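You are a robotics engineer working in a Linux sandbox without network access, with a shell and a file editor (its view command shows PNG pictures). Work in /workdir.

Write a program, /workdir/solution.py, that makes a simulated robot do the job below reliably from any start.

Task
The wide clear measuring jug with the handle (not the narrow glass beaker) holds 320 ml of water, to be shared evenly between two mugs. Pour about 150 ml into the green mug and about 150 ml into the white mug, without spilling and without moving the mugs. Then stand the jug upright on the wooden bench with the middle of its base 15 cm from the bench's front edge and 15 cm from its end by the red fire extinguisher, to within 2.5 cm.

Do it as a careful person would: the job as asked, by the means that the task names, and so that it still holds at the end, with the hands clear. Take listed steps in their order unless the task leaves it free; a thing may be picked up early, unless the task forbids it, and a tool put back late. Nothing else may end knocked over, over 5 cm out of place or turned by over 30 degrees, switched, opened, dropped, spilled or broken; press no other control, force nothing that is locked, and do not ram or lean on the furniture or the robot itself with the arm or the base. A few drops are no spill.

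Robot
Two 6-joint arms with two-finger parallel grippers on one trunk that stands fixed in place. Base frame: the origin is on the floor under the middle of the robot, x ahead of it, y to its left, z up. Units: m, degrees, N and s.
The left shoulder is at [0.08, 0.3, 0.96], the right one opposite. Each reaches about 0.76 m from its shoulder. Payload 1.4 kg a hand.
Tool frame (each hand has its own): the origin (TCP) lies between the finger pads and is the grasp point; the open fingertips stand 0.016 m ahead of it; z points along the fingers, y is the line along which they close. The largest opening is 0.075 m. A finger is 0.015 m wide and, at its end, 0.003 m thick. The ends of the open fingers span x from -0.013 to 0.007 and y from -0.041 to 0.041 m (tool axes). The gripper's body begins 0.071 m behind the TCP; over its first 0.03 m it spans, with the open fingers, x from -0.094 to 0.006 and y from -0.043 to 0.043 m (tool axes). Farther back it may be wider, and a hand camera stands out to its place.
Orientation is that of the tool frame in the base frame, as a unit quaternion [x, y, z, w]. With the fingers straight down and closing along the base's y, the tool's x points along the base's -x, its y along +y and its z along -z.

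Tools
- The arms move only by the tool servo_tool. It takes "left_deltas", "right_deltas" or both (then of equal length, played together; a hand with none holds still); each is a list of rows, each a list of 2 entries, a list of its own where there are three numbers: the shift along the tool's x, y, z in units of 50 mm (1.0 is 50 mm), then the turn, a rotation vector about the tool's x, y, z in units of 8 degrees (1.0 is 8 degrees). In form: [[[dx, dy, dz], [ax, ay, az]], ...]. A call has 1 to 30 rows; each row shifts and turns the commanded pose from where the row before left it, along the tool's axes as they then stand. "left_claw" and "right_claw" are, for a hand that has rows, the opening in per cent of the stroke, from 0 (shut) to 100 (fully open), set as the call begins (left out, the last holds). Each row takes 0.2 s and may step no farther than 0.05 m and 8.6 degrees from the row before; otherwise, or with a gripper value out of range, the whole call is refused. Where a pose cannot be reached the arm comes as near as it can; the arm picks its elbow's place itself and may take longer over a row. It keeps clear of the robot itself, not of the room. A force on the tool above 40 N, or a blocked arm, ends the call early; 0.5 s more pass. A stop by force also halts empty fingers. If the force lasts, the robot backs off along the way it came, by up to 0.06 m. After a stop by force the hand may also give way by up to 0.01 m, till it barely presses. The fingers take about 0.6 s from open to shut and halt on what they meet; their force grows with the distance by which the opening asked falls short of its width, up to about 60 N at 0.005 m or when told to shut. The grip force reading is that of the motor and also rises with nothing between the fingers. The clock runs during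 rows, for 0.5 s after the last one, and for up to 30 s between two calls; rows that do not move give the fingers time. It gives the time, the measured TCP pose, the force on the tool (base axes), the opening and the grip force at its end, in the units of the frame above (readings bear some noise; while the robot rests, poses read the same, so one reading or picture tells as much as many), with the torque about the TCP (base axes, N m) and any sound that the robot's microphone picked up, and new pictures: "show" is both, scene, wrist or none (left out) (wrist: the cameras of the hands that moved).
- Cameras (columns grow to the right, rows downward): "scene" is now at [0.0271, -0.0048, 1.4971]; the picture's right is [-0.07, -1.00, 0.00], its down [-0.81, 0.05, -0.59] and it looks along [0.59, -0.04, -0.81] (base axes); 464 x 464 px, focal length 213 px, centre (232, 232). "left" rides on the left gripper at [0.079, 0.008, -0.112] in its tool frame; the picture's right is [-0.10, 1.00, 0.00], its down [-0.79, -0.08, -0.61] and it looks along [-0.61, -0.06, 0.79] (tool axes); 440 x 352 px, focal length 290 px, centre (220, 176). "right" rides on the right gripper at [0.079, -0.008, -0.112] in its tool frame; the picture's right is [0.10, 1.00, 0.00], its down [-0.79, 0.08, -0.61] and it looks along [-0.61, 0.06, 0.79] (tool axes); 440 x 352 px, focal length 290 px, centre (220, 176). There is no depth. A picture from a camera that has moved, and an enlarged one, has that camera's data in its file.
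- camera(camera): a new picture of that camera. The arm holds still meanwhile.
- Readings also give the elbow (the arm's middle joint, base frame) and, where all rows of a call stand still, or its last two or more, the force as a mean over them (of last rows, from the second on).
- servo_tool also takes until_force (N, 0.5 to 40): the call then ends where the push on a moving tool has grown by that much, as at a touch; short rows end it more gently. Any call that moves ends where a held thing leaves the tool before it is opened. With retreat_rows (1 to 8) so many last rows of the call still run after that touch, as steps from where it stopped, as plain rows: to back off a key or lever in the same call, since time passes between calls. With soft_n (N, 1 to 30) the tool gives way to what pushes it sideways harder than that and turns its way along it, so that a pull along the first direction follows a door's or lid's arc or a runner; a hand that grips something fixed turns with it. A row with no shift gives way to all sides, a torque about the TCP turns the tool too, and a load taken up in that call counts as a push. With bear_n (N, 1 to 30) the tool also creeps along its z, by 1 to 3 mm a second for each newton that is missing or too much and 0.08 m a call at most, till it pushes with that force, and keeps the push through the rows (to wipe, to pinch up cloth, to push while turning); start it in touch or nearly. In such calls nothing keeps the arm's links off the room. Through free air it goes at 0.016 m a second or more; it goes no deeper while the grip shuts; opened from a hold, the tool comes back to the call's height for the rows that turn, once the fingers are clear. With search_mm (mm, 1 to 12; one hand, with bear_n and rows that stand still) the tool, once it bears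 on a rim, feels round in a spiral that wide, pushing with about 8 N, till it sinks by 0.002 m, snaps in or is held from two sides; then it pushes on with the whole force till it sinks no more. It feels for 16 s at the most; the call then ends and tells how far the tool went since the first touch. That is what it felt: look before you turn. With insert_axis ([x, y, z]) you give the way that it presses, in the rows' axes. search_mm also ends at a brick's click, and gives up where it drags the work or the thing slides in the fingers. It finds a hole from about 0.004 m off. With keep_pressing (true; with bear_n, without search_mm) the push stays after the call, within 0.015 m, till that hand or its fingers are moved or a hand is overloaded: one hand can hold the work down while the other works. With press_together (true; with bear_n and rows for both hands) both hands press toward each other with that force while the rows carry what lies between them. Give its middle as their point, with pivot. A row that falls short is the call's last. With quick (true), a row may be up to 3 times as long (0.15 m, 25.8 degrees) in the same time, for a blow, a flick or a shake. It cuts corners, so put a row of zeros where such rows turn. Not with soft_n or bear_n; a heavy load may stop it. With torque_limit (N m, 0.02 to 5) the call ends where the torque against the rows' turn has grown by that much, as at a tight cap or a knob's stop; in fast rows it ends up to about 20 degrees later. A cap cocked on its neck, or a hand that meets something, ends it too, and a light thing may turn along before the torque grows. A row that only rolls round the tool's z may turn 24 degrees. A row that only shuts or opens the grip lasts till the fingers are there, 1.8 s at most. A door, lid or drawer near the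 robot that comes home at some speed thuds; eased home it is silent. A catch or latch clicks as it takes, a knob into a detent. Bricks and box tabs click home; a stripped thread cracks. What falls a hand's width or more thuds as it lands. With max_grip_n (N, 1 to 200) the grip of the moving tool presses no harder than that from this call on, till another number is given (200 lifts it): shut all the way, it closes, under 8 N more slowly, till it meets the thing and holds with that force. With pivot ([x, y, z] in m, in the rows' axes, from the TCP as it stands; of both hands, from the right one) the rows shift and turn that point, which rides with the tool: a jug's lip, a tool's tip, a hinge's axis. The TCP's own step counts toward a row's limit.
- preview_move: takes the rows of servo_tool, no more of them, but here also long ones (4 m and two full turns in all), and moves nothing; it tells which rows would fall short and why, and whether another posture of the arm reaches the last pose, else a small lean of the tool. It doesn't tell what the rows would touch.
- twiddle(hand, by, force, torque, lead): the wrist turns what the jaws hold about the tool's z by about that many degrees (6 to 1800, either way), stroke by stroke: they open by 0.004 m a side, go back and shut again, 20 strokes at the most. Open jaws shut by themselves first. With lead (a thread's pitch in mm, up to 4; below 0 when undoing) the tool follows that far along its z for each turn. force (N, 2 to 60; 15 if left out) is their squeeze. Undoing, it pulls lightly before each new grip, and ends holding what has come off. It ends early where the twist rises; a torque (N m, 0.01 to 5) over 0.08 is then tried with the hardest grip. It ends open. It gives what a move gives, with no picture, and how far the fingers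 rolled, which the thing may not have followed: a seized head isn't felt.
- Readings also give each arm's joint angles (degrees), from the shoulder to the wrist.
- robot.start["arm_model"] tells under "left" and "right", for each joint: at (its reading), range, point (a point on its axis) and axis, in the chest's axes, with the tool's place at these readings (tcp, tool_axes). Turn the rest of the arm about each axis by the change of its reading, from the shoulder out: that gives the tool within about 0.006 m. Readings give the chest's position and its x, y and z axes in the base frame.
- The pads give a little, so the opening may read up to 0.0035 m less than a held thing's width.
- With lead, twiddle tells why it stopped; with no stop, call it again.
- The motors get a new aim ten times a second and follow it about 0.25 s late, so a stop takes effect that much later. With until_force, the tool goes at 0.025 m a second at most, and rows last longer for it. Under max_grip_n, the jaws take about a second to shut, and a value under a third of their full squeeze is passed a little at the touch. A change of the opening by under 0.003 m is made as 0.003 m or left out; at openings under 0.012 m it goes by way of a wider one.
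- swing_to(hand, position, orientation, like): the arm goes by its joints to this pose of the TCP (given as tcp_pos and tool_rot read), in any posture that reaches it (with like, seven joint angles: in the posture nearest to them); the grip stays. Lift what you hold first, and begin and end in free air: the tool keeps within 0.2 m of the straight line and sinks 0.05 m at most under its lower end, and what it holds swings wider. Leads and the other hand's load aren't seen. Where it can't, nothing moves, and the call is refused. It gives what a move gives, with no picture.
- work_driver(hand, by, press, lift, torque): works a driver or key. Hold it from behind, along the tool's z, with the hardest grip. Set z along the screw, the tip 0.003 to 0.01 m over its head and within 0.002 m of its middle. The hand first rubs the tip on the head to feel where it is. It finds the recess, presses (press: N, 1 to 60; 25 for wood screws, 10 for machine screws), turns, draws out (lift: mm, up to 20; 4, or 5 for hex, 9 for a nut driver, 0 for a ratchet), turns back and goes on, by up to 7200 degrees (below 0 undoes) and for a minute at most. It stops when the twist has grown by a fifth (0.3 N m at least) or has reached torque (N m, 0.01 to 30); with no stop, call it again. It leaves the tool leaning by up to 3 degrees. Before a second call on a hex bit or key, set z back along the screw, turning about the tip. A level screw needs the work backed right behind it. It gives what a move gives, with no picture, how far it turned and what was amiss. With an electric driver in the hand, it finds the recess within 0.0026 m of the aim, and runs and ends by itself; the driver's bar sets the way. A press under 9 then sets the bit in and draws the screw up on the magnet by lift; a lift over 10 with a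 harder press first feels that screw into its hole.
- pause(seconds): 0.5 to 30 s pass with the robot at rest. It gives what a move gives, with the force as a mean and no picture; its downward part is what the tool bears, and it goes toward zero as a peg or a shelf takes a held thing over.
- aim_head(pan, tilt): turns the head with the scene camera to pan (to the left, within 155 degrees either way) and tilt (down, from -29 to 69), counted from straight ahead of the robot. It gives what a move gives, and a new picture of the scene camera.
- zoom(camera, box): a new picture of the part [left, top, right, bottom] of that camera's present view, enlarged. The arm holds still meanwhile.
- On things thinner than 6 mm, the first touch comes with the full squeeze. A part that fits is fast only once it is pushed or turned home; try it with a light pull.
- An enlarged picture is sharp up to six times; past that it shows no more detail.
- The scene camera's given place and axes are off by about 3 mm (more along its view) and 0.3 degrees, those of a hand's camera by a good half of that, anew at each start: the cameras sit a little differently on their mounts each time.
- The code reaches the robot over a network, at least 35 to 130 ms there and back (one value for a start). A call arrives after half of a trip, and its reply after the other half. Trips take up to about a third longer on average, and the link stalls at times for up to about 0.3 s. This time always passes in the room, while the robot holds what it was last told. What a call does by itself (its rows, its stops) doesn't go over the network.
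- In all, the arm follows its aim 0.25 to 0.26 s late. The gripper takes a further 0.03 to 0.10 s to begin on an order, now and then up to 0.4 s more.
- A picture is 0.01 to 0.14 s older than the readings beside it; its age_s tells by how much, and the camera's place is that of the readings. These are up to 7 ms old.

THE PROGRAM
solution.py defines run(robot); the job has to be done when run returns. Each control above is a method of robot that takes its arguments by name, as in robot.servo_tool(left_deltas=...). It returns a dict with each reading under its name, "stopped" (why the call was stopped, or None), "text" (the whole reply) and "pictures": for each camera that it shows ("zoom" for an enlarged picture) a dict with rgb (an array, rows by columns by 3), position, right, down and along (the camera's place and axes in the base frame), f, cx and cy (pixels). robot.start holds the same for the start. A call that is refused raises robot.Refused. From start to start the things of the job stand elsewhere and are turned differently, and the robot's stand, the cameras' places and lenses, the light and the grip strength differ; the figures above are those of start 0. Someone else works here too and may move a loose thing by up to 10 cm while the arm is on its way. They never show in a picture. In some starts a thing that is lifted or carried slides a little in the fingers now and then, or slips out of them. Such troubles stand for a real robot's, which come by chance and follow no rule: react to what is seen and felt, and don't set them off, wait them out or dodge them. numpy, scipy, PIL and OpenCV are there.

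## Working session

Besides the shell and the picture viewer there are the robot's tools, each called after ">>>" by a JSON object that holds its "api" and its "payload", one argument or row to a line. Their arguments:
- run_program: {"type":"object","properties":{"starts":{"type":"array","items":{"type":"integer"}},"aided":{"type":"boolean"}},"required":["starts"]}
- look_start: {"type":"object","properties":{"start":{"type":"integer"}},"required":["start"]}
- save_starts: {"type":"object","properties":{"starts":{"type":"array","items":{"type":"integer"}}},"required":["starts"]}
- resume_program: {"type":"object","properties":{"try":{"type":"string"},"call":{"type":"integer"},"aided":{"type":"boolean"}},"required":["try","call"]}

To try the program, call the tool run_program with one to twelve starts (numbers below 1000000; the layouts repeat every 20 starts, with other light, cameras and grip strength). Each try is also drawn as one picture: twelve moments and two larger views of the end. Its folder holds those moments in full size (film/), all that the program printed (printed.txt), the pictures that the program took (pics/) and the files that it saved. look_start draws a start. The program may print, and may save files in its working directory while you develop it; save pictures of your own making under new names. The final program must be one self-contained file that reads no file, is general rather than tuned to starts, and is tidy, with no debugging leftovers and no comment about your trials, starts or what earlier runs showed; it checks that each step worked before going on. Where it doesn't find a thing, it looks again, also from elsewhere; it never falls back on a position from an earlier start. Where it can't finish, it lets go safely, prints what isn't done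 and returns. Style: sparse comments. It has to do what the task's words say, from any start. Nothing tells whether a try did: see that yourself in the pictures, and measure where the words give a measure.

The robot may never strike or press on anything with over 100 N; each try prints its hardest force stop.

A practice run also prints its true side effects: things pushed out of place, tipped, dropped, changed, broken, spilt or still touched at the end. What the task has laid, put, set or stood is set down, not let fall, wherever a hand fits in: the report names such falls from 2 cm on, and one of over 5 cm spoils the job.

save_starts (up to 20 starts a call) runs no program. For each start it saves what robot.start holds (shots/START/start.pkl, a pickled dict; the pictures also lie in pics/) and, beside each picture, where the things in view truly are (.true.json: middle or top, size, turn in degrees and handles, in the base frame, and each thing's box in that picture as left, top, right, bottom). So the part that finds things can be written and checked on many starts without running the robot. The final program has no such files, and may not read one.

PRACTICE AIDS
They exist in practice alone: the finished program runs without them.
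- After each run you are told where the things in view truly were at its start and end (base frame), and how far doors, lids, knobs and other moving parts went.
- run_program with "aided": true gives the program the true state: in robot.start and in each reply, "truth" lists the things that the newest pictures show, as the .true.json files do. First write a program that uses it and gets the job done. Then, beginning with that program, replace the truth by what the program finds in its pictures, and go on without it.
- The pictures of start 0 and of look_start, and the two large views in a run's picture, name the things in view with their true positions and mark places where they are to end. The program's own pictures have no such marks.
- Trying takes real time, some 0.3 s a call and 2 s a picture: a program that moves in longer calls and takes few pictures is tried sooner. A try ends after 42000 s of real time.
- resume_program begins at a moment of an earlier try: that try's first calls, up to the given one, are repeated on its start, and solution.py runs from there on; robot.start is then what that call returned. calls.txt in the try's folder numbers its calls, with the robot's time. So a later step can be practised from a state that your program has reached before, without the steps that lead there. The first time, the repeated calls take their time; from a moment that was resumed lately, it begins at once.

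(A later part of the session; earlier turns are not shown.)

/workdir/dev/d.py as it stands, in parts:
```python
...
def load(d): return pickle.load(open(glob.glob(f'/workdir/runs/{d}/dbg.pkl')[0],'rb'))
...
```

>>> {"api": "run_program", "payload": {
  "starts": [6206,7010,3018,88874,903,1409]
}}

```text
start 6206: the program ran to its end; ended at 240 s after 114 calls; force stops 0; side effects: none; picture: runs/026_start6206/film.png
truly, at the start (base frame, m): measuring jug middle [0.589, 0.241, 0.932], turned 90.0 degrees; mug middle [0.577, 0.065, 0.907], turned -16.0 degrees; mug middle [0.604, -0.106, 0.907], turned 174.0 degrees; wash bench top [0.79, 0.16, 0.86], turned -90.0 degrees; lab beaker middle [0.58, 0.4, 0.907], turned 90.0 degrees; teaspoon middle [0.66, 0.5, 0.867], turned -180.0 degrees; kettle switch middle [0.803, -0.177, 0.898], turned to 0.0 degrees (shut 0.0, open 14.0); nozzle rig hood middle [0.789, 0.321, 1.051], turned to -0.0 degrees (shut 0.0, open 100.0)
truly, at the end (base frame, m): measuring jug middle [0.639, -0.243, 0.932], turned 24.0 degrees; mug middle [0.577, 0.065, 0.907], turned -16.0 degrees; mug middle [0.604, -0.106, 0.907], turned 175.0 degrees; wash bench top [0.79, 0.16, 0.86], turned -90.0 degrees; lab beaker middle [0.58, 0.4, 0.907], turned 90.0 degrees; spray nozzle middle [0.56, 0.53, 0.875], turned 90.0 degrees; teaspoon middle [0.66, 0.5, 0.867], turned -180.0 degrees; spray nozzle middle [0.56, 0.65, 0.875], turned 90.0 degrees; nozzle rig hood middle [0.789, 0.321, 1.051], turned to -0.0 degrees (shut 0.0, open 100.0)
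truly, parts that move: kettle switch turns from 0 (shut) to 14 (open) degrees: 0 at the start, 0 to 0 on the way, 0 at the end; nozzle rig hood turns from 0 (shut) to 100 (open) degrees: -0 at the start, -0 to -0 on the way, -0 at the end; nozzle rig pump button slides from 0 (shut) to 4 (open) mm: -0 at the start, -0 to -0 on the way, -0 at the end; ultrasonic bath timer dial turns from 0 (shut) to 90 (open) degrees: 0 at the start, 0 to 0 on the way, 0 at the end; ultrasonic bath start button slides from 0 (shut) to 4 (open) mm: -0 at the start, -0 to -0 on the way, -0 at the end; kettle lid turns from 0 (shut) to 82 (open) degrees: -0 at the start, -0 to -0 on the way, -0 at the end
Done: the green mug holds about 150 ml.
Done: the white mug holds about 150 ml.
Done: the jug stands 7 mm from its place.
WATERS g182 121 g175 150 w13 150
FINAL [150, 151] time 235.1 widths 95 92 89 89 89 89 89 89 86 86 86 78 78

start 7010: the program ran to its end; ended at 288 s after 133 calls; force stops 0; side effects: jug is still touched; picture: runs/026_start7010/film.png
truly, at the start (base frame, m): measuring jug middle [0.652, 0.246, 0.932], turned 90.0 degrees; mug middle [0.623, 0.078, 0.907], turned -5.0 degrees; mug middle [0.651, -0.072, 0.907], turned -100.0 degrees; wash bench top [0.84, 0.16, 0.86], turned -90.0 degrees; lab beaker middle [0.63, 0.4, 0.907], turned 90.0 degrees; teaspoon middle [0.71, 0.5, 0.867], turned -180.0 degrees
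truly, at the end (base frame, m): measuring jug middle [0.645, -0.241, 0.954], turned 20.0 degrees; mug middle [0.623, 0.078, 0.907], turned -5.0 degrees; mug middle [0.651, -0.072, 0.907], turned -100.0 degrees; wash bench top [0.84, 0.16, 0.86], turned -90.0 degrees; kettle switch middle [0.853, -0.177, 0.898], turned to 0.0 degrees (shut 0.0, open 14.0); lab beaker middle [0.63, 0.4, 0.907], turned 90.0 degrees; spray nozzle middle [0.61, 0.53, 0.875], turned 90.0 degrees; kettle middle [0.95, -0.153, 0.974], turned -90.0 degrees; kettle lid middle [0.951, -0.125, 1.075], turned to -0.0 degrees (shut 0.0, open 82.0); spray nozzle middle [0.61, 0.59, 0.875], turned 90.0 degrees; kettle base middle [0.95, -0.122, 0.871], turned -90.0 degrees; teaspoon middle [0.71, 0.5, 0.867], turned -180.0 degrees; cap middle [1.05, -0.33, 0.989], turned -90.0 degrees; spray nozzle middle [0.61, 0.65, 0.875], turned 90.0 degrees; lab bottle middle [1.05, -0.33, 0.928], turned -90.0 degrees
truly, parts that move: nozzle rig hood turns from 0 (shut) to 100 (open) degrees: -0 at the start, -0 to -0 on the way, -0 at the end; nozzle rig pump button slides from 0 (shut) to 4 (open) mm: -0 at the start, -0 to -0 on the way, -0 at the end; ultrasonic bath start button slides from 0 (shut) to 4 (open) mm: -0 at the start, -0 to -0 on the way, -0 at the end; kettle lid turns from 0 (shut) to 82 (open) degrees: -0 at the start, -0 to -0 on the way, -0 at the end; kettle switch turns from 0 (shut) to 14 (open) degrees: 0 at the start, 0 to 0 on the way, 0 at the end
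Trouble: a place was out of the right hand's reach
Trouble: a place was out of the right hand's reach
Trouble: a place was out of the right hand's reach
Trouble: a place was out of the right hand's reach
Trouble: a place was out of the right hand's reach
Trouble: a place was out of the right hand's reach
Trouble: a place was out of the right hand's reach
Trouble: a place was out of the right hand's reach
Trouble: a place was out of the right hand's reach
Done: the green mug holds about 147 ml.
Done: the white mug holds about 151 ml.
Not done: the jug was not seen standing at its place.
WATERS g182 106 g159 147 w16 151
FINAL [147, 151] time 285.9 widths 97 97 97 97 97 97 97 97 94 94 94 74 74 70 70 70 70 62

start 3018: the program ran to its end; ended at 231 s after 112 calls; force stops 0; side effects: none; picture: runs/026_start3018/film.png
truly, at the start (base frame, m): measuring jug middle [0.603, 0.25, 0.932], turned 90.0 degrees; mug middle [0.581, 0.078, 0.907], turned 170.0 degrees; mug middle [0.569, -0.066, 0.907], turned 167.0 degrees; wash bench top [0.79, 0.16, 0.86], turned -90.0 degrees; lab beaker middle [0.58, 0.4, 0.907], turned 90.0 degrees; teaspoon middle [0.66, 0.5, 0.867], turned -180.0 degrees; nozzle rig hood middle [0.789, 0.321, 1.051], turned to -0.0 degrees (shut 0.0, open 100.0)
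truly, at the end (base frame, m): measuring jug middle [0.635, -0.236, 0.932], turned 26.0 degrees; mug middle [0.581, 0.078, 0.907], turned 170.0 degrees; mug middle [0.569, -0.066, 0.907], turned 167.0 degrees; wash bench top [0.79, 0.16, 0.86], turned -90.0 degrees; lab beaker middle [0.58, 0.4, 0.907], turned 90.0 degrees; spray nozzle middle [0.56, 0.53, 0.875], turned 90.0 degrees; teaspoon middle [0.66, 0.5, 0.867], turned -180.0 degrees; nozzle rig hood middle [0.789, 0.321, 1.051], turned to -0.0 degrees (shut 0.0, open 100.0)
truly, parts that move: nozzle rig hood turns from 0 (shut) to 100 (open) degrees: -0 at the start, -0 to -0 on the way, -0 at the end; nozzle rig pump button slides from 0 (shut) to 4 (open) mm: -0 at the start, -0 to -0 on the way, -0 at the end; ultrasonic bath start button slides from 0 (shut) to 4 (open) mm: -0 at the start, -0 to -0 on the way, -0 at the end; kettle lid turns from 0 (shut) to 82 (open) degrees: -0 at the start, -0 to -0 on the way, -0 at the end; kettle switch turns from 0 (shut) to 14 (open) degrees: 0 at the start, 0 to 0 on the way, 0 at the end
Done: the green mug holds about 150 ml.
Done: the white mug holds about 149 ml.
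Done: the jug stands 9 mm from its place.
WATERS g182 129 g182 150 w13 149
FINAL [149, 149] time 225.9 widths 96 96 96 96 94 96 94 94 88 83 83 81 78

start 88874: the program ran to its end; ended at 237 s after 113 calls; force stops 0; side effects: none; picture: runs/026_start88874/film.png
truly, at the start (base frame, m): measuring jug middle [0.603, 0.257, 0.932], turned 90.0 degrees; mug middle [0.574, 0.085, 0.907], turned -113.0 degrees; mug middle [0.584, -0.078, 0.907], turned -122.0 degrees; wash bench top [0.79, 0.16, 0.86], turned -90.0 degrees; lab beaker middle [0.58, 0.4, 0.907], turned 90.0 degrees; teaspoon middle [0.66, 0.5, 0.867], turned -180.0 degrees; nozzle rig hood middle [0.789, 0.321, 1.051], turned to -0.0 degrees (shut 0.0, open 100.0)
truly, at the end (base frame, m): measuring jug middle [0.645, -0.244, 0.932], turned 23.0 degrees; mug middle [0.574, 0.085, 0.907], turned -113.0 degrees; mug middle [0.584, -0.078, 0.907], turned -122.0 degrees; wash bench top [0.79, 0.16, 0.86], turned -90.0 degrees; lab beaker middle [0.58, 0.4, 0.907], turned 90.0 degrees; spray nozzle middle [0.56, 0.53, 0.875], turned 90.0 degrees; teaspoon middle [0.66, 0.5, 0.867], turned -180.0 degrees; nozzle rig hood middle [0.789, 0.321, 1.051], turned to -0.0 degrees (shut 0.0, open 100.0)
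truly, parts that move: nozzle rig hood turns from 0 (shut) to 100 (open) degrees: -0 at the start, -0 to -0 on the way, -0 at the end; nozzle rig pump button slides from 0 (shut) to 4 (open) mm: -0 at the start, -0 to -0 on the way, -0 at the end; ultrasonic bath start button slides from 0 (shut) to 4 (open) mm: -0 at the start, -0 to -0 on the way, -0 at the end; kettle lid turns from 0 (shut) to 82 (open) degrees: -0 at the start, -0 to -0 on the way, -0 at the end; kettle switch turns from 0 (shut) to 14 (open) degrees: 0 at the start, 0 to 0 on the way, 0 at the end
Done: the green mug holds about 150 ml.
Done: the white mug holds about 149 ml.
Done: the jug stands 1 mm from its place.
WATERS g182 121 g175 150 w13 149
FINAL [150, 149] time 231.7 widths 97 95 95 95 95 94 94 94 90 90 90 76 74

start 903: the program ran to its end; ended at 244 s after 112 calls; force stops 0; side effects: none; picture: runs/026_start903/film.png
truly, at the start (base frame, m): measuring jug middle [0.581, 0.18, 0.932], turned 90.0 degrees; mug middle [0.561, 0.015, 0.907], turned -179.0 degrees; mug middle [0.586, -0.106, 0.907], turned 13.0 degrees; wash bench top [0.79, 0.11, 0.86], turned -90.0 degrees; lab beaker middle [0.58, 0.35, 0.907], turned 90.0 degrees; spray nozzle middle [0.56, 0.48, 0.875], turned 90.0 degrees; nozzle rig hood middle [0.789, 0.271, 1.051], turned to -0.0 degrees (shut 0.0, open 100.0)
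truly, at the end (base frame, m): measuring jug middle [0.642, -0.291, 0.932], turned 26.0 degrees; mug middle [0.561, 0.015, 0.907], turned -178.0 degrees; mug middle [0.586, -0.106, 0.907], turned 13.0 degrees; wash bench top [0.79, 0.11, 0.86], turned -90.0 degrees; lab beaker middle [0.58, 0.35, 0.907], turned 90.0 degrees; spray nozzle middle [0.56, 0.48, 0.875], turned 90.0 degrees; teaspoon middle [0.66, 0.45, 0.867], turned -180.0 degrees; nozzle rig hood middle [0.789, 0.271, 1.051], turned to -0.0 degrees (shut 0.0, open 100.0)
truly, parts that move: nozzle rig hood turns from 0 (shut) to 100 (open) degrees: -0 at the start, -0 to -0 on the way, -0 at the end; ultrasonic bath start button slides from 0 (shut) to 4 (open) mm: -0 at the start, -0 to -0 on the way, -0 at the end; nozzle rig pump button slides from 0 (shut) to 4 (open) mm: -0 at the start, -0 to -0 on the way, -0 at the end; kettle lid turns from 0 (shut) to 82 (open) degrees: -0 at the start, -0 to -0 on the way, -0 at the end; kettle switch turns from 0 (shut) to 14 (open) degrees: 0 at the start, 0 to 0 on the way, 0 at the end
Done: the green mug holds about 149 ml.
Done: the white mug holds about 146 ml.
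Done: the jug stands 1 mm from its place.
WATERS g182 135 g188 149 w14 146
FINAL [149, 146] time 238.3 widths 98 97 97 97 97 95 95 95 94 94 94 76 74

start 1409: the program ran to its end; ended at 235 s after 110 calls; force stops 0; side effects: none; picture: runs/026_start1409/film.png
truly, at the start (base frame, m): measuring jug middle [0.59, 0.18, 0.932], turned 90.0 degrees; mug middle [0.59, 0.018, 0.907], turned 90.0 degrees; mug middle [0.551, -0.144, 0.907], turned 163.0 degrees; wash bench top [0.79, 0.11, 0.86], turned -90.0 degrees; lab beaker middle [0.58, 0.35, 0.907], turned 90.0 degrees; spray nozzle middle [0.56, 0.48, 0.875], turned 90.0 degrees; teaspoon middle [0.66, 0.45, 0.867], turned -180.0 degrees; spray nozzle middle [0.56, 0.54, 0.875], turned 90.0 degrees; nozzle rig hood middle [0.789, 0.271, 1.051], turned to -0.0 degrees (shut 0.0, open 100.0)
truly, at the end (base frame, m): measuring jug middle [0.647, -0.292, 0.932], turned 25.0 degrees; mug middle [0.59, 0.018, 0.907], turned 90.0 degrees; mug middle [0.551, -0.144, 0.907], turned 163.0 degrees; wash bench top [0.79, 0.11, 0.86], turned -90.0 degrees; lab beaker middle [0.58, 0.35, 0.907], turned 90.0 degrees; spray nozzle middle [0.56, 0.48, 0.875], turned 90.0 degrees; teaspoon middle [0.66, 0.45, 0.867], turned -180.0 degrees; nozzle rig hood middle [0.789, 0.271, 1.051], turned to -0.0 degrees (shut 0.0, open 100.0)
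truly, parts that move: nozzle rig hood turns from 0 (shut) to 100 (open) degrees: -0 at the start, -0 to -0 on the way, -0 at the end; ultrasonic bath start button slides from 0 (shut) to 4 (open) mm: -0 at the start, -0 to -0 on the way, -0 at the end; nozzle rig pump button slides from 0 (shut) to 4 (open) mm: -0 at the start, -0 to -0 on the way, -0 at the end; kettle lid turns from 0 (shut) to 82 (open) degrees: -0 at the start, -0 to -0 on the way, -0 at the end; kettle switch turns from 0 (shut) to 14 (open) degrees: 0 at the start, 0 to 0 on the way, 0 at the end
STOPPED 41 stopped in row 6 (left hand): the arm was blocked; the comma
Done: the green mug holds about 141 ml.
Done: the white mug holds about 154 ml.
Done: the jug stands 2 mm from its place.
WATERS g182 141 w22 155
FINAL [141, 155] time 229.7 widths 97 95 91 91 89 89 89 89 89 89 78 76
```

```bash
cd /workdir; grep -n "GOAL" runs/026_start7010/dbg.txt; grep -A400 "right 7 err" runs/026_start7010/dbg.txt | cut -c1-200 | head -24; python3 - <<'E'
import sys;sys.path[:0]=['/workdir/dev','/workdir/src']
from d import *
D=load('026_start7010');c=0
for i,(n,k,r) in enumerate(D['log']):
    o=[v for a,v in r.items() if 'out of reach' in a]
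    if n=='servo_tool' and 'right_deltas' in k and r['right_tcp_pos'][0]>.6 and c<5:
        c+=1;R=Rotation.from_quat(r['right_tool_rot']).as_matrix()
        print(i+1,r['right_tcp_pos'],r['right_joint angles'],'pitch %.1f'%np.degrees(np.arcsin(-R[2,2])),o)
E
cat kin.py | head -40
```

```text
6: 11    9.0 GOAL [ 677.9 -245.6  863.6]
 87  187.3 right 7 err [ 0.4  3.  -3.4] [0.1 0.3 0.8] w 0.0074 
 89  189.6 right 8 err [-0.7 -1.7 10.5] [-2.2 -1.8  0.4] w 0.0074 tilt 3.7 base z 113 lead 14
 90  191.8 left 8 err [ 0.6 -2.8  4.9] [-1.  -1.2 -0.4] w 0.0094 tilt 2.4 base z 110 lead 6
 91  194.0 left 7 err [0.1 0.2 0. ] [0. 0. 0.] w 0.0335 
 92  197.1 left 12 err [0.8 2.6 1.1] [ 0.3 -0.1  0.3] w 0.0335 
 93  199.5 left 9 err [-3.  -0.1 -9.1] [-0.   1.3  0.3] w 0.0335 
 94  199.5 FIT sight<<lambda><search jug score 1.13 at [381.7  -8.5 975.2] moved [ 3.3 -1.4 -1.5] [ 0.8  0.4 -0.2] tilt 2.8 yaw -30.4 
 96  203.8 right 3 err [-1.1 -4.4  3.2] [-1.2 -1.3 -0.4] w 0.0074 tilt 1.8 base z 126 lead 12
 97  207.4 right 15 err [ 1.2  2.4 -0.3] [ 1.8  1.4 -0.4] w 0.0074 tilt 2.3 base z 127 lead 11
 98  211.8 right 19 err [-3.  -1.6  3.2] [-0.1 -0.2  0.2] w 0.0070 tilt 0.2 base z 63 lead 11
 99  211.8 FIT sight<put_down<deliver jug score 1.26 at [ 646.2 -251.4  926.8] moved [-4.6 -8.7 -3.5] [ 2.3 -2.  -1. ] tilt 3.2 yaw -64.8 
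100  216.1 TEXT right hand out of reach, approached as far as the arm can: row 5 (row 5: the arm is stretched; short by 0.006 m and 0.0 degrees)
101  216.1 FIT sight<<lambda><search jug score 1.11 at [ 684.5 -244.9  921.5] moved [ 4.6  1.5 33.8] [ 0.1 -4.8 -0.1] tilt 3.1 yaw -64.6 
103  220.8 right 4 err [11.1  0.2 21.7] [ 0.1 -5.6  0. ] w 0.0070 tilt 5.6 base z 82 lead 15
104  220.8 FIT sight<put_down<deliver jug score 0.21 at [ 660.8 -234.   959.8] moved [-0.1  4.2 15.1] [1.2 1.5 3.1] tilt 4.3 yaw -61.5 
104  220.8 FIT <genexpr><sight<put_down jug score 1.17 at [ 621.  -244.8  868.7] moved [-19.9  -0.1 -65.9] [ 0.2 10.2  0. ] tilt 4.6 yaw -64.6 
104  220.8 FIT <genexpr><sight<put_down jug score 1.17 at [ 620.8 -244.7  868.9] moved [-39.5   1.4 -82.3] [-0.5 -5.7 -0.6] tilt 4.6 yaw -64.7 
104  220.8 FIT <genexpr><sight<put_down jug score 0.55 at [ 623.2 -244.7  904.3] moved [-32.6  14.4 -19.7] [-3.2 15.2 -3.5] tilt 7.7 yaw -68.2 
105  228.4 TEXT right hand out of reach, approached as far as the arm can: row 4 (row 4: the arm is stretched; short by 0.01 m and 1.0 degrees)
106  228.4 FIT sight<<lambda><search jug score 0.29 at [ 649.2 -244.4  883.2] moved [19.4 -1.4 17.1] [ 0.6 -0.2  1.2] tilt 6.3 yaw -63.4 
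106  228.4 FIT <genexpr><sight<<lambda> jug score 0.74 at [ 696.1 -250.7  885.4] moved [ 70.3 -19.2  17.6] [5.3 1.5 0.2] tilt 9.5 yaw -64.4 
106  228.4 FIT <genexpr><sight<<lambda> jug score 0.74 at [ 696.5 -251.   884.9] moved [ 68.1 -18.7  -7.5] [  4.7 -14.3  -0.9] tilt 9.5 yaw -64.2 
106  228.4 FIT <genexpr><sight<<lambda> jug score 1.12 at [ 674.4 -246.   930.8] moved [17.5 -0.3 80.6] [0.4 7.1 0.2] tilt 2.5 yaw -64.8 
108  236.0 right 3 err [ 7.8 -0.8  1.5] [-0.3 -2.2  0. ] w 0.0070 tilt 2.2 base z 61 lead 21
98 [0.649, -0.3105, 1.0404] [-2.1, 40.7, 0.0, 47.1, 42.6, 87.2, 3.7] pitch 40.4 []
100 [0.6791, -0.3024, 0.9968] [-0.7, 61.1, 0.0, 17.1, 56.3, 89.0, 3.0] pitch 44.4 ['row 5 (row 5: the arm is stretched; short by 0.006 m and 0.0 degrees)']
103 [0.6576, -0.3019, 1.0215] [-0.5, 44.3, 0.0, 44.4, 43.1, 89.7, 2.8] pitch 41.8 []
105 [0.6715, -0.3013, 1.0176] [-0.3, 59.1, 0.0, 16.3, 58.4, 90.0, 2.5] pitch 43.7 ['row 4 (row 4: the arm is stretched; short by 0.01 m and 1.0 degrees)']
108 [0.6566, -0.3022, 1.0117] [-0.4, 46.5, 0.0, 41.5, 46.0, 90.0, 2.4] pitch 44.0 []
import numpy as np,pickle
from scipy.spatial.transform import Rotation as Rot
from scipy.optimize import least_squares
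S=pickle.load(open('/workdir/shots/0/start.pkl','rb'))
M=S['arm_model']
def fk(hand,q,M=M,links=False):
    m=M[hand];R=np.eye(3);t=np.zeros(3);pts=[]
    for i in range(7):
        a=np.array(m['axis'][i]);c=np.array(m['point'][i])
        pts.append(R@c+t+[0,0,.96])
        if not a.any(): continue
        Ri=Rot.from_rotvec(a/np.linalg.norm(a)*np.radians(q[i]-m['at'][i])).as_matrix()
        t=R@(c-Ri@c)+t;R=R@Ri
    T=Rot.from_matrix(np.array(m['tool_axes']).T).as_matrix()
    if links: return pts
    return R@np.array(m['tcp'])+t+[0,0,.96],R@T
def ik(hand,p,R,q0=None):
    m=M[hand];idx=[0,1,3,4,5,6];rg=np.array(m['range'])[idx]
    q0=np.array(m['at'] if q0 is None else q0,float)
    def full(x):
        q=np.zeros(7);q[idx]=x;return q
    def f(x):
        pp,RR=fk(hand,full(x));return np.r_[(pp-p)*1000,np.degrees(Rot.from_matrix(RR@R.T).as_rotvec())*3]
    s=least_squares(f,np.clip(q0[idx],rg[:,0]+.1,rg[:,1]-.1),bounds=(rg[:,0],rg[:,1]))
    return full(s.x),np.linalg.norm(s.fun)
def rot(ax,deg): return Rot.from_euler(ax,deg,degrees=True).as_matrix()
def tool(az,pitch,roll=0):
    return rot('z',az)@rot('y',pitch+90)@rot('z',roll)
if __name__=='__main__':
    np.set_printoptions(precision=0,suppress=True)
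    print(tool(0,90))
    for pitch in (10,20,30,40):
        print('pitch',pitch)
        Rg=tool(0,pitch)
        for h in ([.58,.26,.96],[.652,.326,.96],[.6,.37,.96],[.46,.3,1.0]):
            print(' grasp',h,*ik('left',np.array(h),Rg))
        for mug in ([.56,-.145],[.65,-.06],[.62,.1],[.54,.1]):
          for yaw in (0,-20):
            out=[]
            for tilt in (0,60,90):
```

```bash
cd /workdir && ls && cat build.sh && wc -l src/*.py && cat src/b_do.py
```

```text
build.sh
dev
kin.py
m.png
m1.png
m2.png
mont.py
pics
runs
shots
show.py
solution.py
src
start0
cd /workdir; cat src/a_see.py src/b_do.py > solution.py; [ "$1" = dev ] && cat dev/harness.py >> solution.py; python3 -c "import ast;ast.parse(open('solution.py').read())"
  322 src/a_see.py
  517 src/b_do.py
  839 total


# ---- Arms

ROW_TIME = 0.2
# The arms are soft: under a load the command has to lead the tool by a shift and a turn.
LEAD_PER_KG = np.array([0.014, -0.007, 0.12, -5, -20, 0])
JUG_KG = 0.2


def tool(azimuth, pitch):
    """Fingers pointing that way and that far down, closing on a level line."""
    return rot("z", azimuth) @ rot("y", pitch + 90)


def eased(rows):
    return (1 - np.cos(np.pi * np.arange(1, rows + 1) / rows)) / 2


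def apart(a, b):
    return np.linalg.norm((a - b)[:2])


def offset(start, end):
    return np.r_[end[0] - start[0], rotvec(end[1] @ start[1].T)]


def moved(pose, by):
    return pose[0] + by[:3], turn(by[3:]) @ pose[1]


def between(start, end, rows, pivot=ZERO):
    """Tool poses that take the pivot along a straight line."""
    start, end = ((p + R @ pivot, R) for p, R in (start, end))
    path = [moved(start, offset(start, end) * t) for t in eased(rows)]
    return [(p - R @ pivot, R) for p, R in path]


class Arm:
    def __init__(self, robot, side, park):
        self.robot, self.side, self.park = robot, side, park
        self.read(robot.start)
        self.note_empty()

    def read(self, reply):
        self.p = np.array(reply[self.side + "_tcp_pos"], float)
        self.R = Rotation.from_quat(reply[self.side + "_tool_rot"]).as_matrix()
        self.pose, self.width = (self.p, self.R), reply[self.side + "_width"]

    def note_empty(self):
        self.hold, self.command, self.lead = None, self.pose, np.zeros(6)

    def play(self, poses, claw=None, **options):
        """One pose to a row; over the first rows the command takes up the lead that is wanted."""
        lead, (p, R), rows = offset(self.pose, self.command), self.command, []
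        for pose, t in itertools.zip_longest(poses, eased(min(len(poses), 8)), fillvalue=1):
            next_p, next_R = moved(pose, lead + (self.lead - lead) * t)
            rows.append([(R.T @ (next_p - p) / 0.05).tolist(), (rotvec(R.T @ next_R) / 8).tolist()])
            p, R = next_p, next_R
        options[self.side + "_deltas"] = rows
        if claw is not None:
            options[self.side + "_claw"] = claw
        reply = self.robot.servo_tool(**options)
        self.read(reply)
        stopped = reply["stopped"]
        if self.hold and self.width < 0.0012:
            self.note_empty()
            raise Trouble("the jug slipped out of the %s hand" % self.side)
        if stopped:
            # A stop takes the lead away, and the load pulls the arm down by most of it.
            self.command = moved(self.pose, 0.7 * self.lead)
            if not (self.hold and "blocked" in stopped and apart(self.p, poses[-1][0]) < 0.025):
                raise Trouble(stopped)
        elif any("out of reach" in key for key in reply):
            self.command = moved(self.pose, self.lead)
            raise Trouble("a place was out of the %s hand's reach" % self.side)
        else:
            self.command, self.lead = (p, R), offset(self.pose, (p, R))

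    def move(self, p, R, speed=0.2, spin=40, pivot=ZERO, **options):
        length = max(np.linalg.norm(p - self.p), np.linalg.norm(p - self.p + (R - self.R) @ pivot))
        seconds = 1.6 * max(length / speed, np.linalg.norm(rotvec(R @ self.R.T)) / spin)
        self.play(between(self.pose, (p, R), min(int(seconds / ROW_TIME) + 2, 30), pivot), **options)

    def reach(self, p, R, speed=0.2, **options):
        """Moves, and makes up for what the arm fell short by."""
        for _ in range(3):
            self.move(p, R, speed, **options)
            if np.linalg.norm(self.p - p) < 0.002:
                break

    def grip(self, opening, **options):
        self.play([self.pose] * 7, claw=opening, **options)

    def bear(self, kg, rise=0.0):
        """Takes up that much of the jug's weight, or gives it over to what else holds the jug."""
        self.lead = kg * LEAD_PER_KG
        self.play(between(self.pose, (self.p + rise * UP, self.R), 8 + int(rise / 0.007)))

    def let_go(self):
        """Opens the fingers and draws them back: off the handle, or up from the rim."""
        if self.hold:
            self.bear(0)
        self.hold = None
        self.grip(45)
        away = -self.R[:, 2] if self.side == "left" else 0.4 * UP - 0.75 * self.R[:, 2]
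        self.move(self.p + 0.08 * away, self.R, 0.06)

    def withdraw(self):
        self.move(*self.park, speed=0.25)
        self.note_empty()

    def jug(self):
        """Where the held jug is by the readings and the last sight of it."""
        return self.p + self.R @ self.hold[0], self.R @ self.hold[1]

    def note_jug(self, origin, R):
        self.hold = self.R.T @ (origin - self.p), self.R.T @ R

    def pose_for(self, point, place, R):
        """The tool's pose that brings a point of the held jug to a place, with the jug turned so."""
        turned = R @ self.hold[1].T
        return place - R @ point - turned @ self.hold[0], turned

    def carry(self, point, place, R, speed=0.08, spin=16):
        self.move(*self.pose_for(point, place, R), speed, spin, self.hold[0] + self.hold[1] @ point)


# ---- The job

FILL, SHARE = 320, 150
BENCH_GUESS = 0.86
LEFT_SHOULDER = np.array([0.06, 0.3, 0.96])
HEAD_POSES = (0, 48), (-12, 42), (12, 52)
HANDLE_GRIP = np.array([0.007, 0.0955, 0.088])
RIM_GRIP = np.array([0.006, -0.057, 0.125]), rot("x", 3.7) @ tool(0, 38)
LEFT_AT_TILT = np.array([[400, 320, 245, 170, 131, 85, 47, 23, 12, 3],
                         [52.7, 58, 63, 68.3, 71.3, 75, 78.5, 81.2, 83, 85.5]])


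def tilt_leaving(ml):
    return np.interp(-ml, -LEFT_AT_TILT[0], LEFT_AT_TILT[1])


class Job:
    def __init__(self, robot):
        self.robot = robot
        self.left = Arm(robot, "left", (np.array([0.36, 0.36, 1.04]), tool(5, 20)))
        self.right = Arm(robot, "right", (np.array([0.28, -0.58, 1.05]), tool(-50, 30)))
        self.bench, self.mugs, self.stand, self.goal = BENCH_GUESS, {}, None, None
        self.water, self.due, self.placed = {"green": 0, "white": 0}, ["green", "white"], False
        self.head_poses, self.troubles = itertools.cycle(HEAD_POSES), 0

    # Looking

    def turn_head(self):
        pan, tilt = next(self.head_poses)
        self.head = View(self.robot.aim_head(pan=pan, tilt=tilt)["pictures"]["scene"])

    def search(self, finder, what):
        """Looks for something, and again with the head turned."""
        for _ in HEAD_POSES:
            found = finder()
            if found is not None:
                return found
            self.turn_head()
        raise Trouble(what + " was not found")

    def look(self, point, half_width):
        """An enlarged picture that takes in so much to each side of a point."""
        size = len(self.head.rgb)
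        depth = (point - self.head.position) @ self.head.axes[2]
        half = int(np.clip(self.head.f * half_width / depth, size / 12 + 1, size / 2))
        u, v = (int(c) for c in np.clip(self.head.project(point), half, size - half))
        box = [u - half, v - half, u + half, v + half]
        return View(self.robot.zoom(camera="scene", box=box)["pictures"]["zoom"])

    def overview(self):
        return self.look(np.array([0.6, 0.0, self.bench]), 0.56)

    def find_mug(self, colour):
        """Notes where the mug stands, and gives the picture of it."""
        def guesses():
            if colour in self.mugs:
                yield self.mugs[colour]
            yield from self.overview().likely_places(mug_lines, self.bench, colour)

        def finder():
            for guess in guesses():
                view = self.look(guess + 0.06 * UP, 0.14)
                place, _, score = view.fit(mug_lines, guess, np.eye(3), 0.01, 0.01)
                if score > 0.5 and view.mug_colour(colour, place[None])[0] > 0.4:
                    self.mugs[colour] = place
                    return view

        return self.search(finder, "the %s mug" % colour)

    def find_jug(self):
        """Notes where the jug stands, and gives how far that is from where it was."""
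        def guesses():
            if self.stand:
                yield self.stand[0], [yaw_of(self.stand[1])], 8
            for place in self.overview().likely_places(jug_lines, self.bench):
                yield place, (0, -120, 120), 25

        def finder():
            for place, yaws, swing in guesses():
                view = self.look(place + 0.07 * UP, 0.15)
                for R in (rot("z", yaw) for yaw in yaws):
                    origin, R, score = view.fit(jug_lines, place, R, [0.01, 0.01, 0.003], [0.3, 0.3, swing])
                    if score > 1.0:
                        return origin, rot("z", yaw_of(R))

        before, self.stand = self.stand, self.search(finder, "the standing jug")
        return apart(before[0], self.stand[0]) if before else 0

    def find_goal(self):
        def finder():
            rough = self.overview().rough_corner(self.bench)
            if rough is not None:
                return self.look(rough + [0.12, 0.12, 0], 0.26).bench_edges(rough)

        front, end = self.search(finder, "the bench's corner")
        xy = np.linalg.solve([[1, -front[0]], [-end[0], 1]], [front[1] + 0.15, end[1] + 0.15])
        self.goal = np.r_[xy, self.bench]

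    def survey(self):
        self.left.withdraw()
        self.right.withdraw()
        self.turn_head()
        for colour in self.due:
            self.find_mug(colour)
        self.bench = np.mean([mug[2] for mug in self.mugs.values()])
        self.find_jug()
        self.find_goal()

    def sight(self, arm, shift=0.008, swing=2.5):
        """Corrects the held jug's pose by a picture; tells whether the jug was made out."""
        origin, R = arm.jug()
        view = self.look(origin + R @ [0, -0.02, 0.09], 0.15)
        seen = view.fit(jug_lines, origin, R, shift, swing, 0.01)
        if seen[2] < 0.9:
            # A jug that slides in the fingers may turn far about the line on which they close.
            slides = (turn(angle * arm.R[:, 1]) for angle in (0, 16, -16))
            far = max((view.fit(jug_lines, arm.p + S @ (origin - arm.p), S @ R, 0.018, 7) for S in slides),
                      key=lambda fit: fit[2])
            seen = far if far[2] > max(seen[2] + 0.15, 0.6) else seen
        if seen[2] > 0.45:
            arm.note_jug(*seen[:2])
        return seen[2] > 0.45

    def insist(self, arm):
        self.search(lambda: self.sight(arm, 0.012, 3.5) or None, "the jug in the hand")

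    def hand_error(self, arm, origin, R, point, error):
        """The motion from the tool's read pose to its true one, by its camera's sight of the jug."""
        view = View(self.robot.camera(camera=arm.side)["pictures"][arm.side])
        back = turn(-error[3:])
        guess = arm.p + back @ (origin - arm.p - error[:3]), back @ R
        seen, seen_R, score = view.fit(jug_lines, *guess, 0.012, [3, 3, 2], 0.008)
        if score < 0.45:
            return error
        # A round jug shows how it leans, but hardly how it is turned.
        lean = np.degrees(np.cross(seen_R[:, 2], R[:, 2]))
        return np.r_[origin + R @ point + turn(lean) @ (arm.p - seen - seen_R @ point) - arm.p, lean]

    # Taking the jug

    def take_by_handle(self):
        arm, error = self.left, np.zeros(6)

        def go(back, speed, up=0.0, pitch=10, opening=40):
            origin, R = self.stand
            if abs(yaw_of(R)) > 45:
                raise Trouble("the jug's handle is turned out of reach")
            pose = origin + R @ (HANDLE_GRIP + [-back, 0, up]), R @ tool(0, pitch)
            arm.reach(*moved(pose, -error), speed, claw=opening)

        for back, up, pitch in ((0.125, 0.04, 30), (0.085, 0.005, 10), (0.05, 0.0, 10)):
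            go(back, 0.12, up, pitch)
            if self.find_jug() > 0.01:
                arm.move(arm.p - 0.05 * arm.R[:, 2], arm.R, 0.1)
                return
            if back > 0.06:
                error = self.hand_error(arm, *self.stand, HANDLE_GRIP, error)
        # Once the tips are past the bar, the hand narrows to keep clear of what stands beside it.
        go(0.023, 0.05)
        go(0, 0.03, opening=24)
        arm.grip(0)
        if not 0.007 < arm.width < 0.014:
            raise Trouble("the jug's handle was missed")
        arm.note_jug(*self.stand)
        arm.bear(JUG_KG + (FILL - sum(self.water.values())) / 1000, 0.055)
        self.insist(arm)

    def take_by_rim(self, origin, R, azimuth):
        """Pinches the wall on the right of a hand that points along the azimuth."""
        arm, error, side = self.right, np.zeros(6), rot("z", azimuth)
        middle = RIM_GRIP[0] * UP

        def go(back, up, speed):
            place = origin + R @ middle + side @ (RIM_GRIP[0] - middle + [-back, 0, up])
            arm.reach(*moved((place, side @ RIM_GRIP[1]), -error), speed, claw=80)

        for back in (0.12, 0.085):
            go(back, 0.06, 0.15)
            error = self.hand_error(arm, origin, R, middle, error)
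        go(0.024, 0.06, 0.1)
        go(0, 0, 0.05)
        arm.grip(0, max_grip_n=35)
        if not 0.003 < arm.width < 0.0105 + 0.001 * self.troubles:
            raise Trouble("the jug's rim was missed")
        arm.note_jug(origin, R)

    def hand_over(self):
        left, right, R = self.left, self.right, rot("z", -30)
        if left.jug()[0][0] > 0.5:
            self.raise_jug()
            left.carry(ZERO, np.array([0.50, 0.02, self.bench + 0.14]), R, 0.1, 25)
        for _ in range(2):
            left.carry(ZERO, np.array([0.38, 0.0, self.bench + 0.1]), R, 0.1, 25)
            self.insist(left)
        right.move(np.array([0.30, -0.28, 1.14]), tool(10, 38), 0.25, claw=80)
        self.take_by_rim(*left.jug(), 30)
        right.bear(JUG_KG)
        left.let_go()
        left.withdraw()

    def take_from_bench(self):
        """With the right hand, clear of spout and handle."""
        arm, (origin, R) = self.right, self.stand
        azimuth = max((0, 15, -15, 30, -30, 45), key=lambda a: min(abs(np.sin(np.radians(a - yaw_of(R)))), 0.7))
        arm.move(np.r_[0.36, origin[1] - 0.1, self.bench + 0.24], tool(azimuth, 38), 0.25, claw=80)
        self.take_by_rim(origin, R, azimuth)
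        arm.bear(JUG_KG, 0.025)

    # Pouring

    def raise_jug(self):
        """Lifts the jug in the left hand clear of the mugs, wherever they stand."""
        origin, R = self.left.jug()
        rise = self.bench + MUG_HEIGHT + 0.03 - np.min((origin + JUG_SKIN @ R.T)[:, 2])
        if rise > 0.005:
            self.left.carry(ZERO, origin + rise * UP, R)

    def lip_place(self, colour, R, gap):
        """The lowest place of the lip over a mug that keeps the jug clear of mugs and bench."""
        mug, skin = self.mugs[colour], (JUG_SKIN - LIP) @ R.T
        behind, height = np.cross(UP, R[:, 0]), 0.02
        for _ in range(2):
            lip = mug + behind * (0.014 + 0.2 * min(height, 0.055)) - 0.005 * R[:, 0]
            room = np.full(len(skin), 0.015 - MUG_HEIGHT)
            for other in self.mugs.values():
                out = np.linalg.norm((lip + skin - other)[:, :2], axis=1)
                room = np.maximum(room, np.interp(out, [0.046, 0.085, 0.11], [0, -0.027, -0.095]))
            height = np.max(room - skin[:, 2]) + gap
        return lip + (MUG_HEIGHT + height) * UP

    def pouring_pose(self, colour, tilt, gap):
        x, y = (self.mugs[colour] - LEFT_SHOULDER)[:2]
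        yaw = np.clip(np.degrees(np.arctan2(y, x)) + 12, -30, -5)
        # Leaning the handle toward the robot brings a far mug within reach.
        lean = np.interp(np.hypot(x, y), [0.69, 0.76], [0, 15])
        R = rot("z", yaw) @ rot("x", tilt) @ rot("z", lean)
        return LIP, self.lip_place(colour, R, gap), R

    def tip(self, colour, remainder):
        """Dips the lip to the mug, pours down to the remainder and rises again.

        It is all one call, since a loaded arm may sag where a call ends."""
        arm = self.left
        tilts = tilt_leaving(remainder + SHARE * (1 - np.sin(np.linspace(0, np.pi / 2, 16))))
        flow = [arm.pose_for(*self.pouring_pose(colour, tilt, 0.012)) for tilt in tilts]
        after = arm.pose_for(*self.pouring_pose(colour, tilts[-1] - 12, 0.04))
        arm.play(between(arm.pose, flow[0], 8) + flow[1:] + flow[-1:] + between(flow[-1], after, 6))

    def pour(self):
        """Pours a little short, reads the level in the mug and tops it up."""
        arm, colour = self.left, self.due[0]
        content = FILL - sum(self.water.values())
        self.raise_jug()
        self.sight(arm, 0.012, 3.5)
        for name in self.mugs:
            self.find_mug(name)
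        mug = self.mugs[colour]
        # The fuller the jug, the more room it is given to sag and to slop.
        for short, gap in np.array([[18, 0.052], [10, 0.045]]) * content / FILL + [3, 0.01]:
            arm.carry(*self.pouring_pose(colour, tilt_leaving(content) - short, gap))
            self.insist(arm)
            self.find_mug(colour)
            if apart(mug, self.mugs[colour]) > 0.01:
                return
        margin = 12 if len(self.due) > 1 else -7
        lead, remainder = arm.lead, content + self.water[colour] - SHARE + margin
        # Tipped as far a second time, the jug still gives this much more.
        for afterflow in (5 + 0.095 * remainder) * np.array([1, 0.4, 0]):
            arm.lead = lead
            self.tip(colour, remainder)
            self.robot.pause(seconds=3.0)
            ml = self.find_mug(colour).water_in(self.mugs[colour])
            # A line below about 110 ml is hidden by the mug's near wall.
            self.water[colour] = ml or max(self.water[colour] + 35, 110)
            if self.water[colour] > SHARE - 10:
                break
            if apart(mug, self.mugs[colour]) > 0.01:
                return
            remainder -= SHARE + 1 - self.water[colour] - afterflow
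        self.due.remove(colour)

    # Setting down

    def put_down(self, arm, place):
        R = rot("z", yaw_of(arm.jug()[1]))
        for way in ([-0.03, 0, 0.06], [0, 0, 0.025]):
            arm.carry(ZERO, place + way, R, 0.12, 25)
            self.sight(arm, 0.012, 3)
        for _ in range(5):
            gap = arm.jug()[0][2] - self.bench
            if gap < 0.003:
                break
            arm.carry(ZERO, place + max(gap - 0.012, -0.003) * UP, R, 0.04)
        self.stand = place, R
        arm.let_go()
        arm.withdraw()

    def deliver(self):
        """Takes the jug in the right hand past the mugs and stands it at its place."""
        arm, height = self.right, self.bench + 0.125
        self.insist(arm)
        origin, R = arm.jug()
        if abs(origin[1] - self.goal[1]) > 0.04:
            x, yaw = min(origin[0], 0.55), yaw_of(R)
            arm.carry(ZERO, np.r_[x, origin[1], height], rot("z", yaw))
            azimuth = np.degrees(np.arctan2(arm.R[1, 2], arm.R[0, 2]))
            arm.carry(ZERO, np.r_[x + 0.02, self.goal[1], height], rot("z", yaw - azimuth), 0.15, 30)
        self.put_down(arm, self.goal)

    def bring_back(self):
        """Holds the jug in the left hand upright over the place that it was taken from."""
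        self.raise_jug()
        self.left.carry(ZERO, self.stand[0] + 0.14 * UP, self.stand[1])

    def put_back(self):
        self.bring_back()
        place = self.stand[0]
        # If a slide has left the fingers pointing up, the hand's camera needs the room before the bench.
        if self.left.R[2, 2] > -0.07:
            place = np.r_[self.goal[0] - 0.085, place[1:]]
        self.put_down(self.left, place)

    # The whole

    def step(self):
        """Does what comes next from the state that things are in."""
        if self.goal is None:
            self.survey()
        elif self.right.hold:
            self.deliver()
        elif self.left.hold and self.due:
            self.pour()
        elif self.left.hold:
            self.hand_over()
        else:
            self.find_jug()
            if self.due or self.stand[0][1] > 0.05:
                self.take_by_handle()
            elif apart(self.stand[0], self.goal) > 0.014 + 0.002 * self.troubles:
                self.take_from_bench()
            else:
                self.placed = True

    def recover(self):
        """Takes free hands away, and a tipped jug back from the brink and into full view."""
        left, right = self.left, self.right
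        for arm, free in ((right, not right.hold), (left, right.hold or not left.hold)):
            if free and apart(arm.p, arm.park[0]) > 0.02:
                arm.let_go()
                arm.withdraw()
        if left.hold and tilt_of(left.jug()[1]) > 28:
            origin, R = left.jug()
            left.carry(LIP, origin + R @ LIP + 0.06 * UP, R @ rot("x", -15))
            self.bring_back()

    def attempt(self, action, *args):
        try:
            action(*args)
            return True
        except (Trouble, self.robot.Refused) as trouble:
            print("Trouble:", trouble)
            self.troubles += 1
            return False

    def do(self):
        for _ in range(24):
            if self.placed or self.troubles > 5:
                break
            if not self.attempt(self.step):
                self.attempt(self.recover)
        for _ in range(3):
            if self.right.hold:
                self.attempt(self.put_down, self.right, self.goal)
            elif self.left.hold:
                self.attempt(self.put_back)
        self.report()

    def report(self):
        for colour, ml in self.water.items():
            done = colour not in self.due and abs(ml - SHARE) < 20
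            print("%s: the %s mug holds about %d ml." % ("Done" if done else "Not done", colour, ml))
        if self.placed:
            print("Done: the jug stands %.0f mm from its place." % (1000 * apart(self.stand[0], self.goal)))
        else:
            print("Not done: the jug was not seen standing at its place.")


def run(robot):
    Job(robot).do()
```

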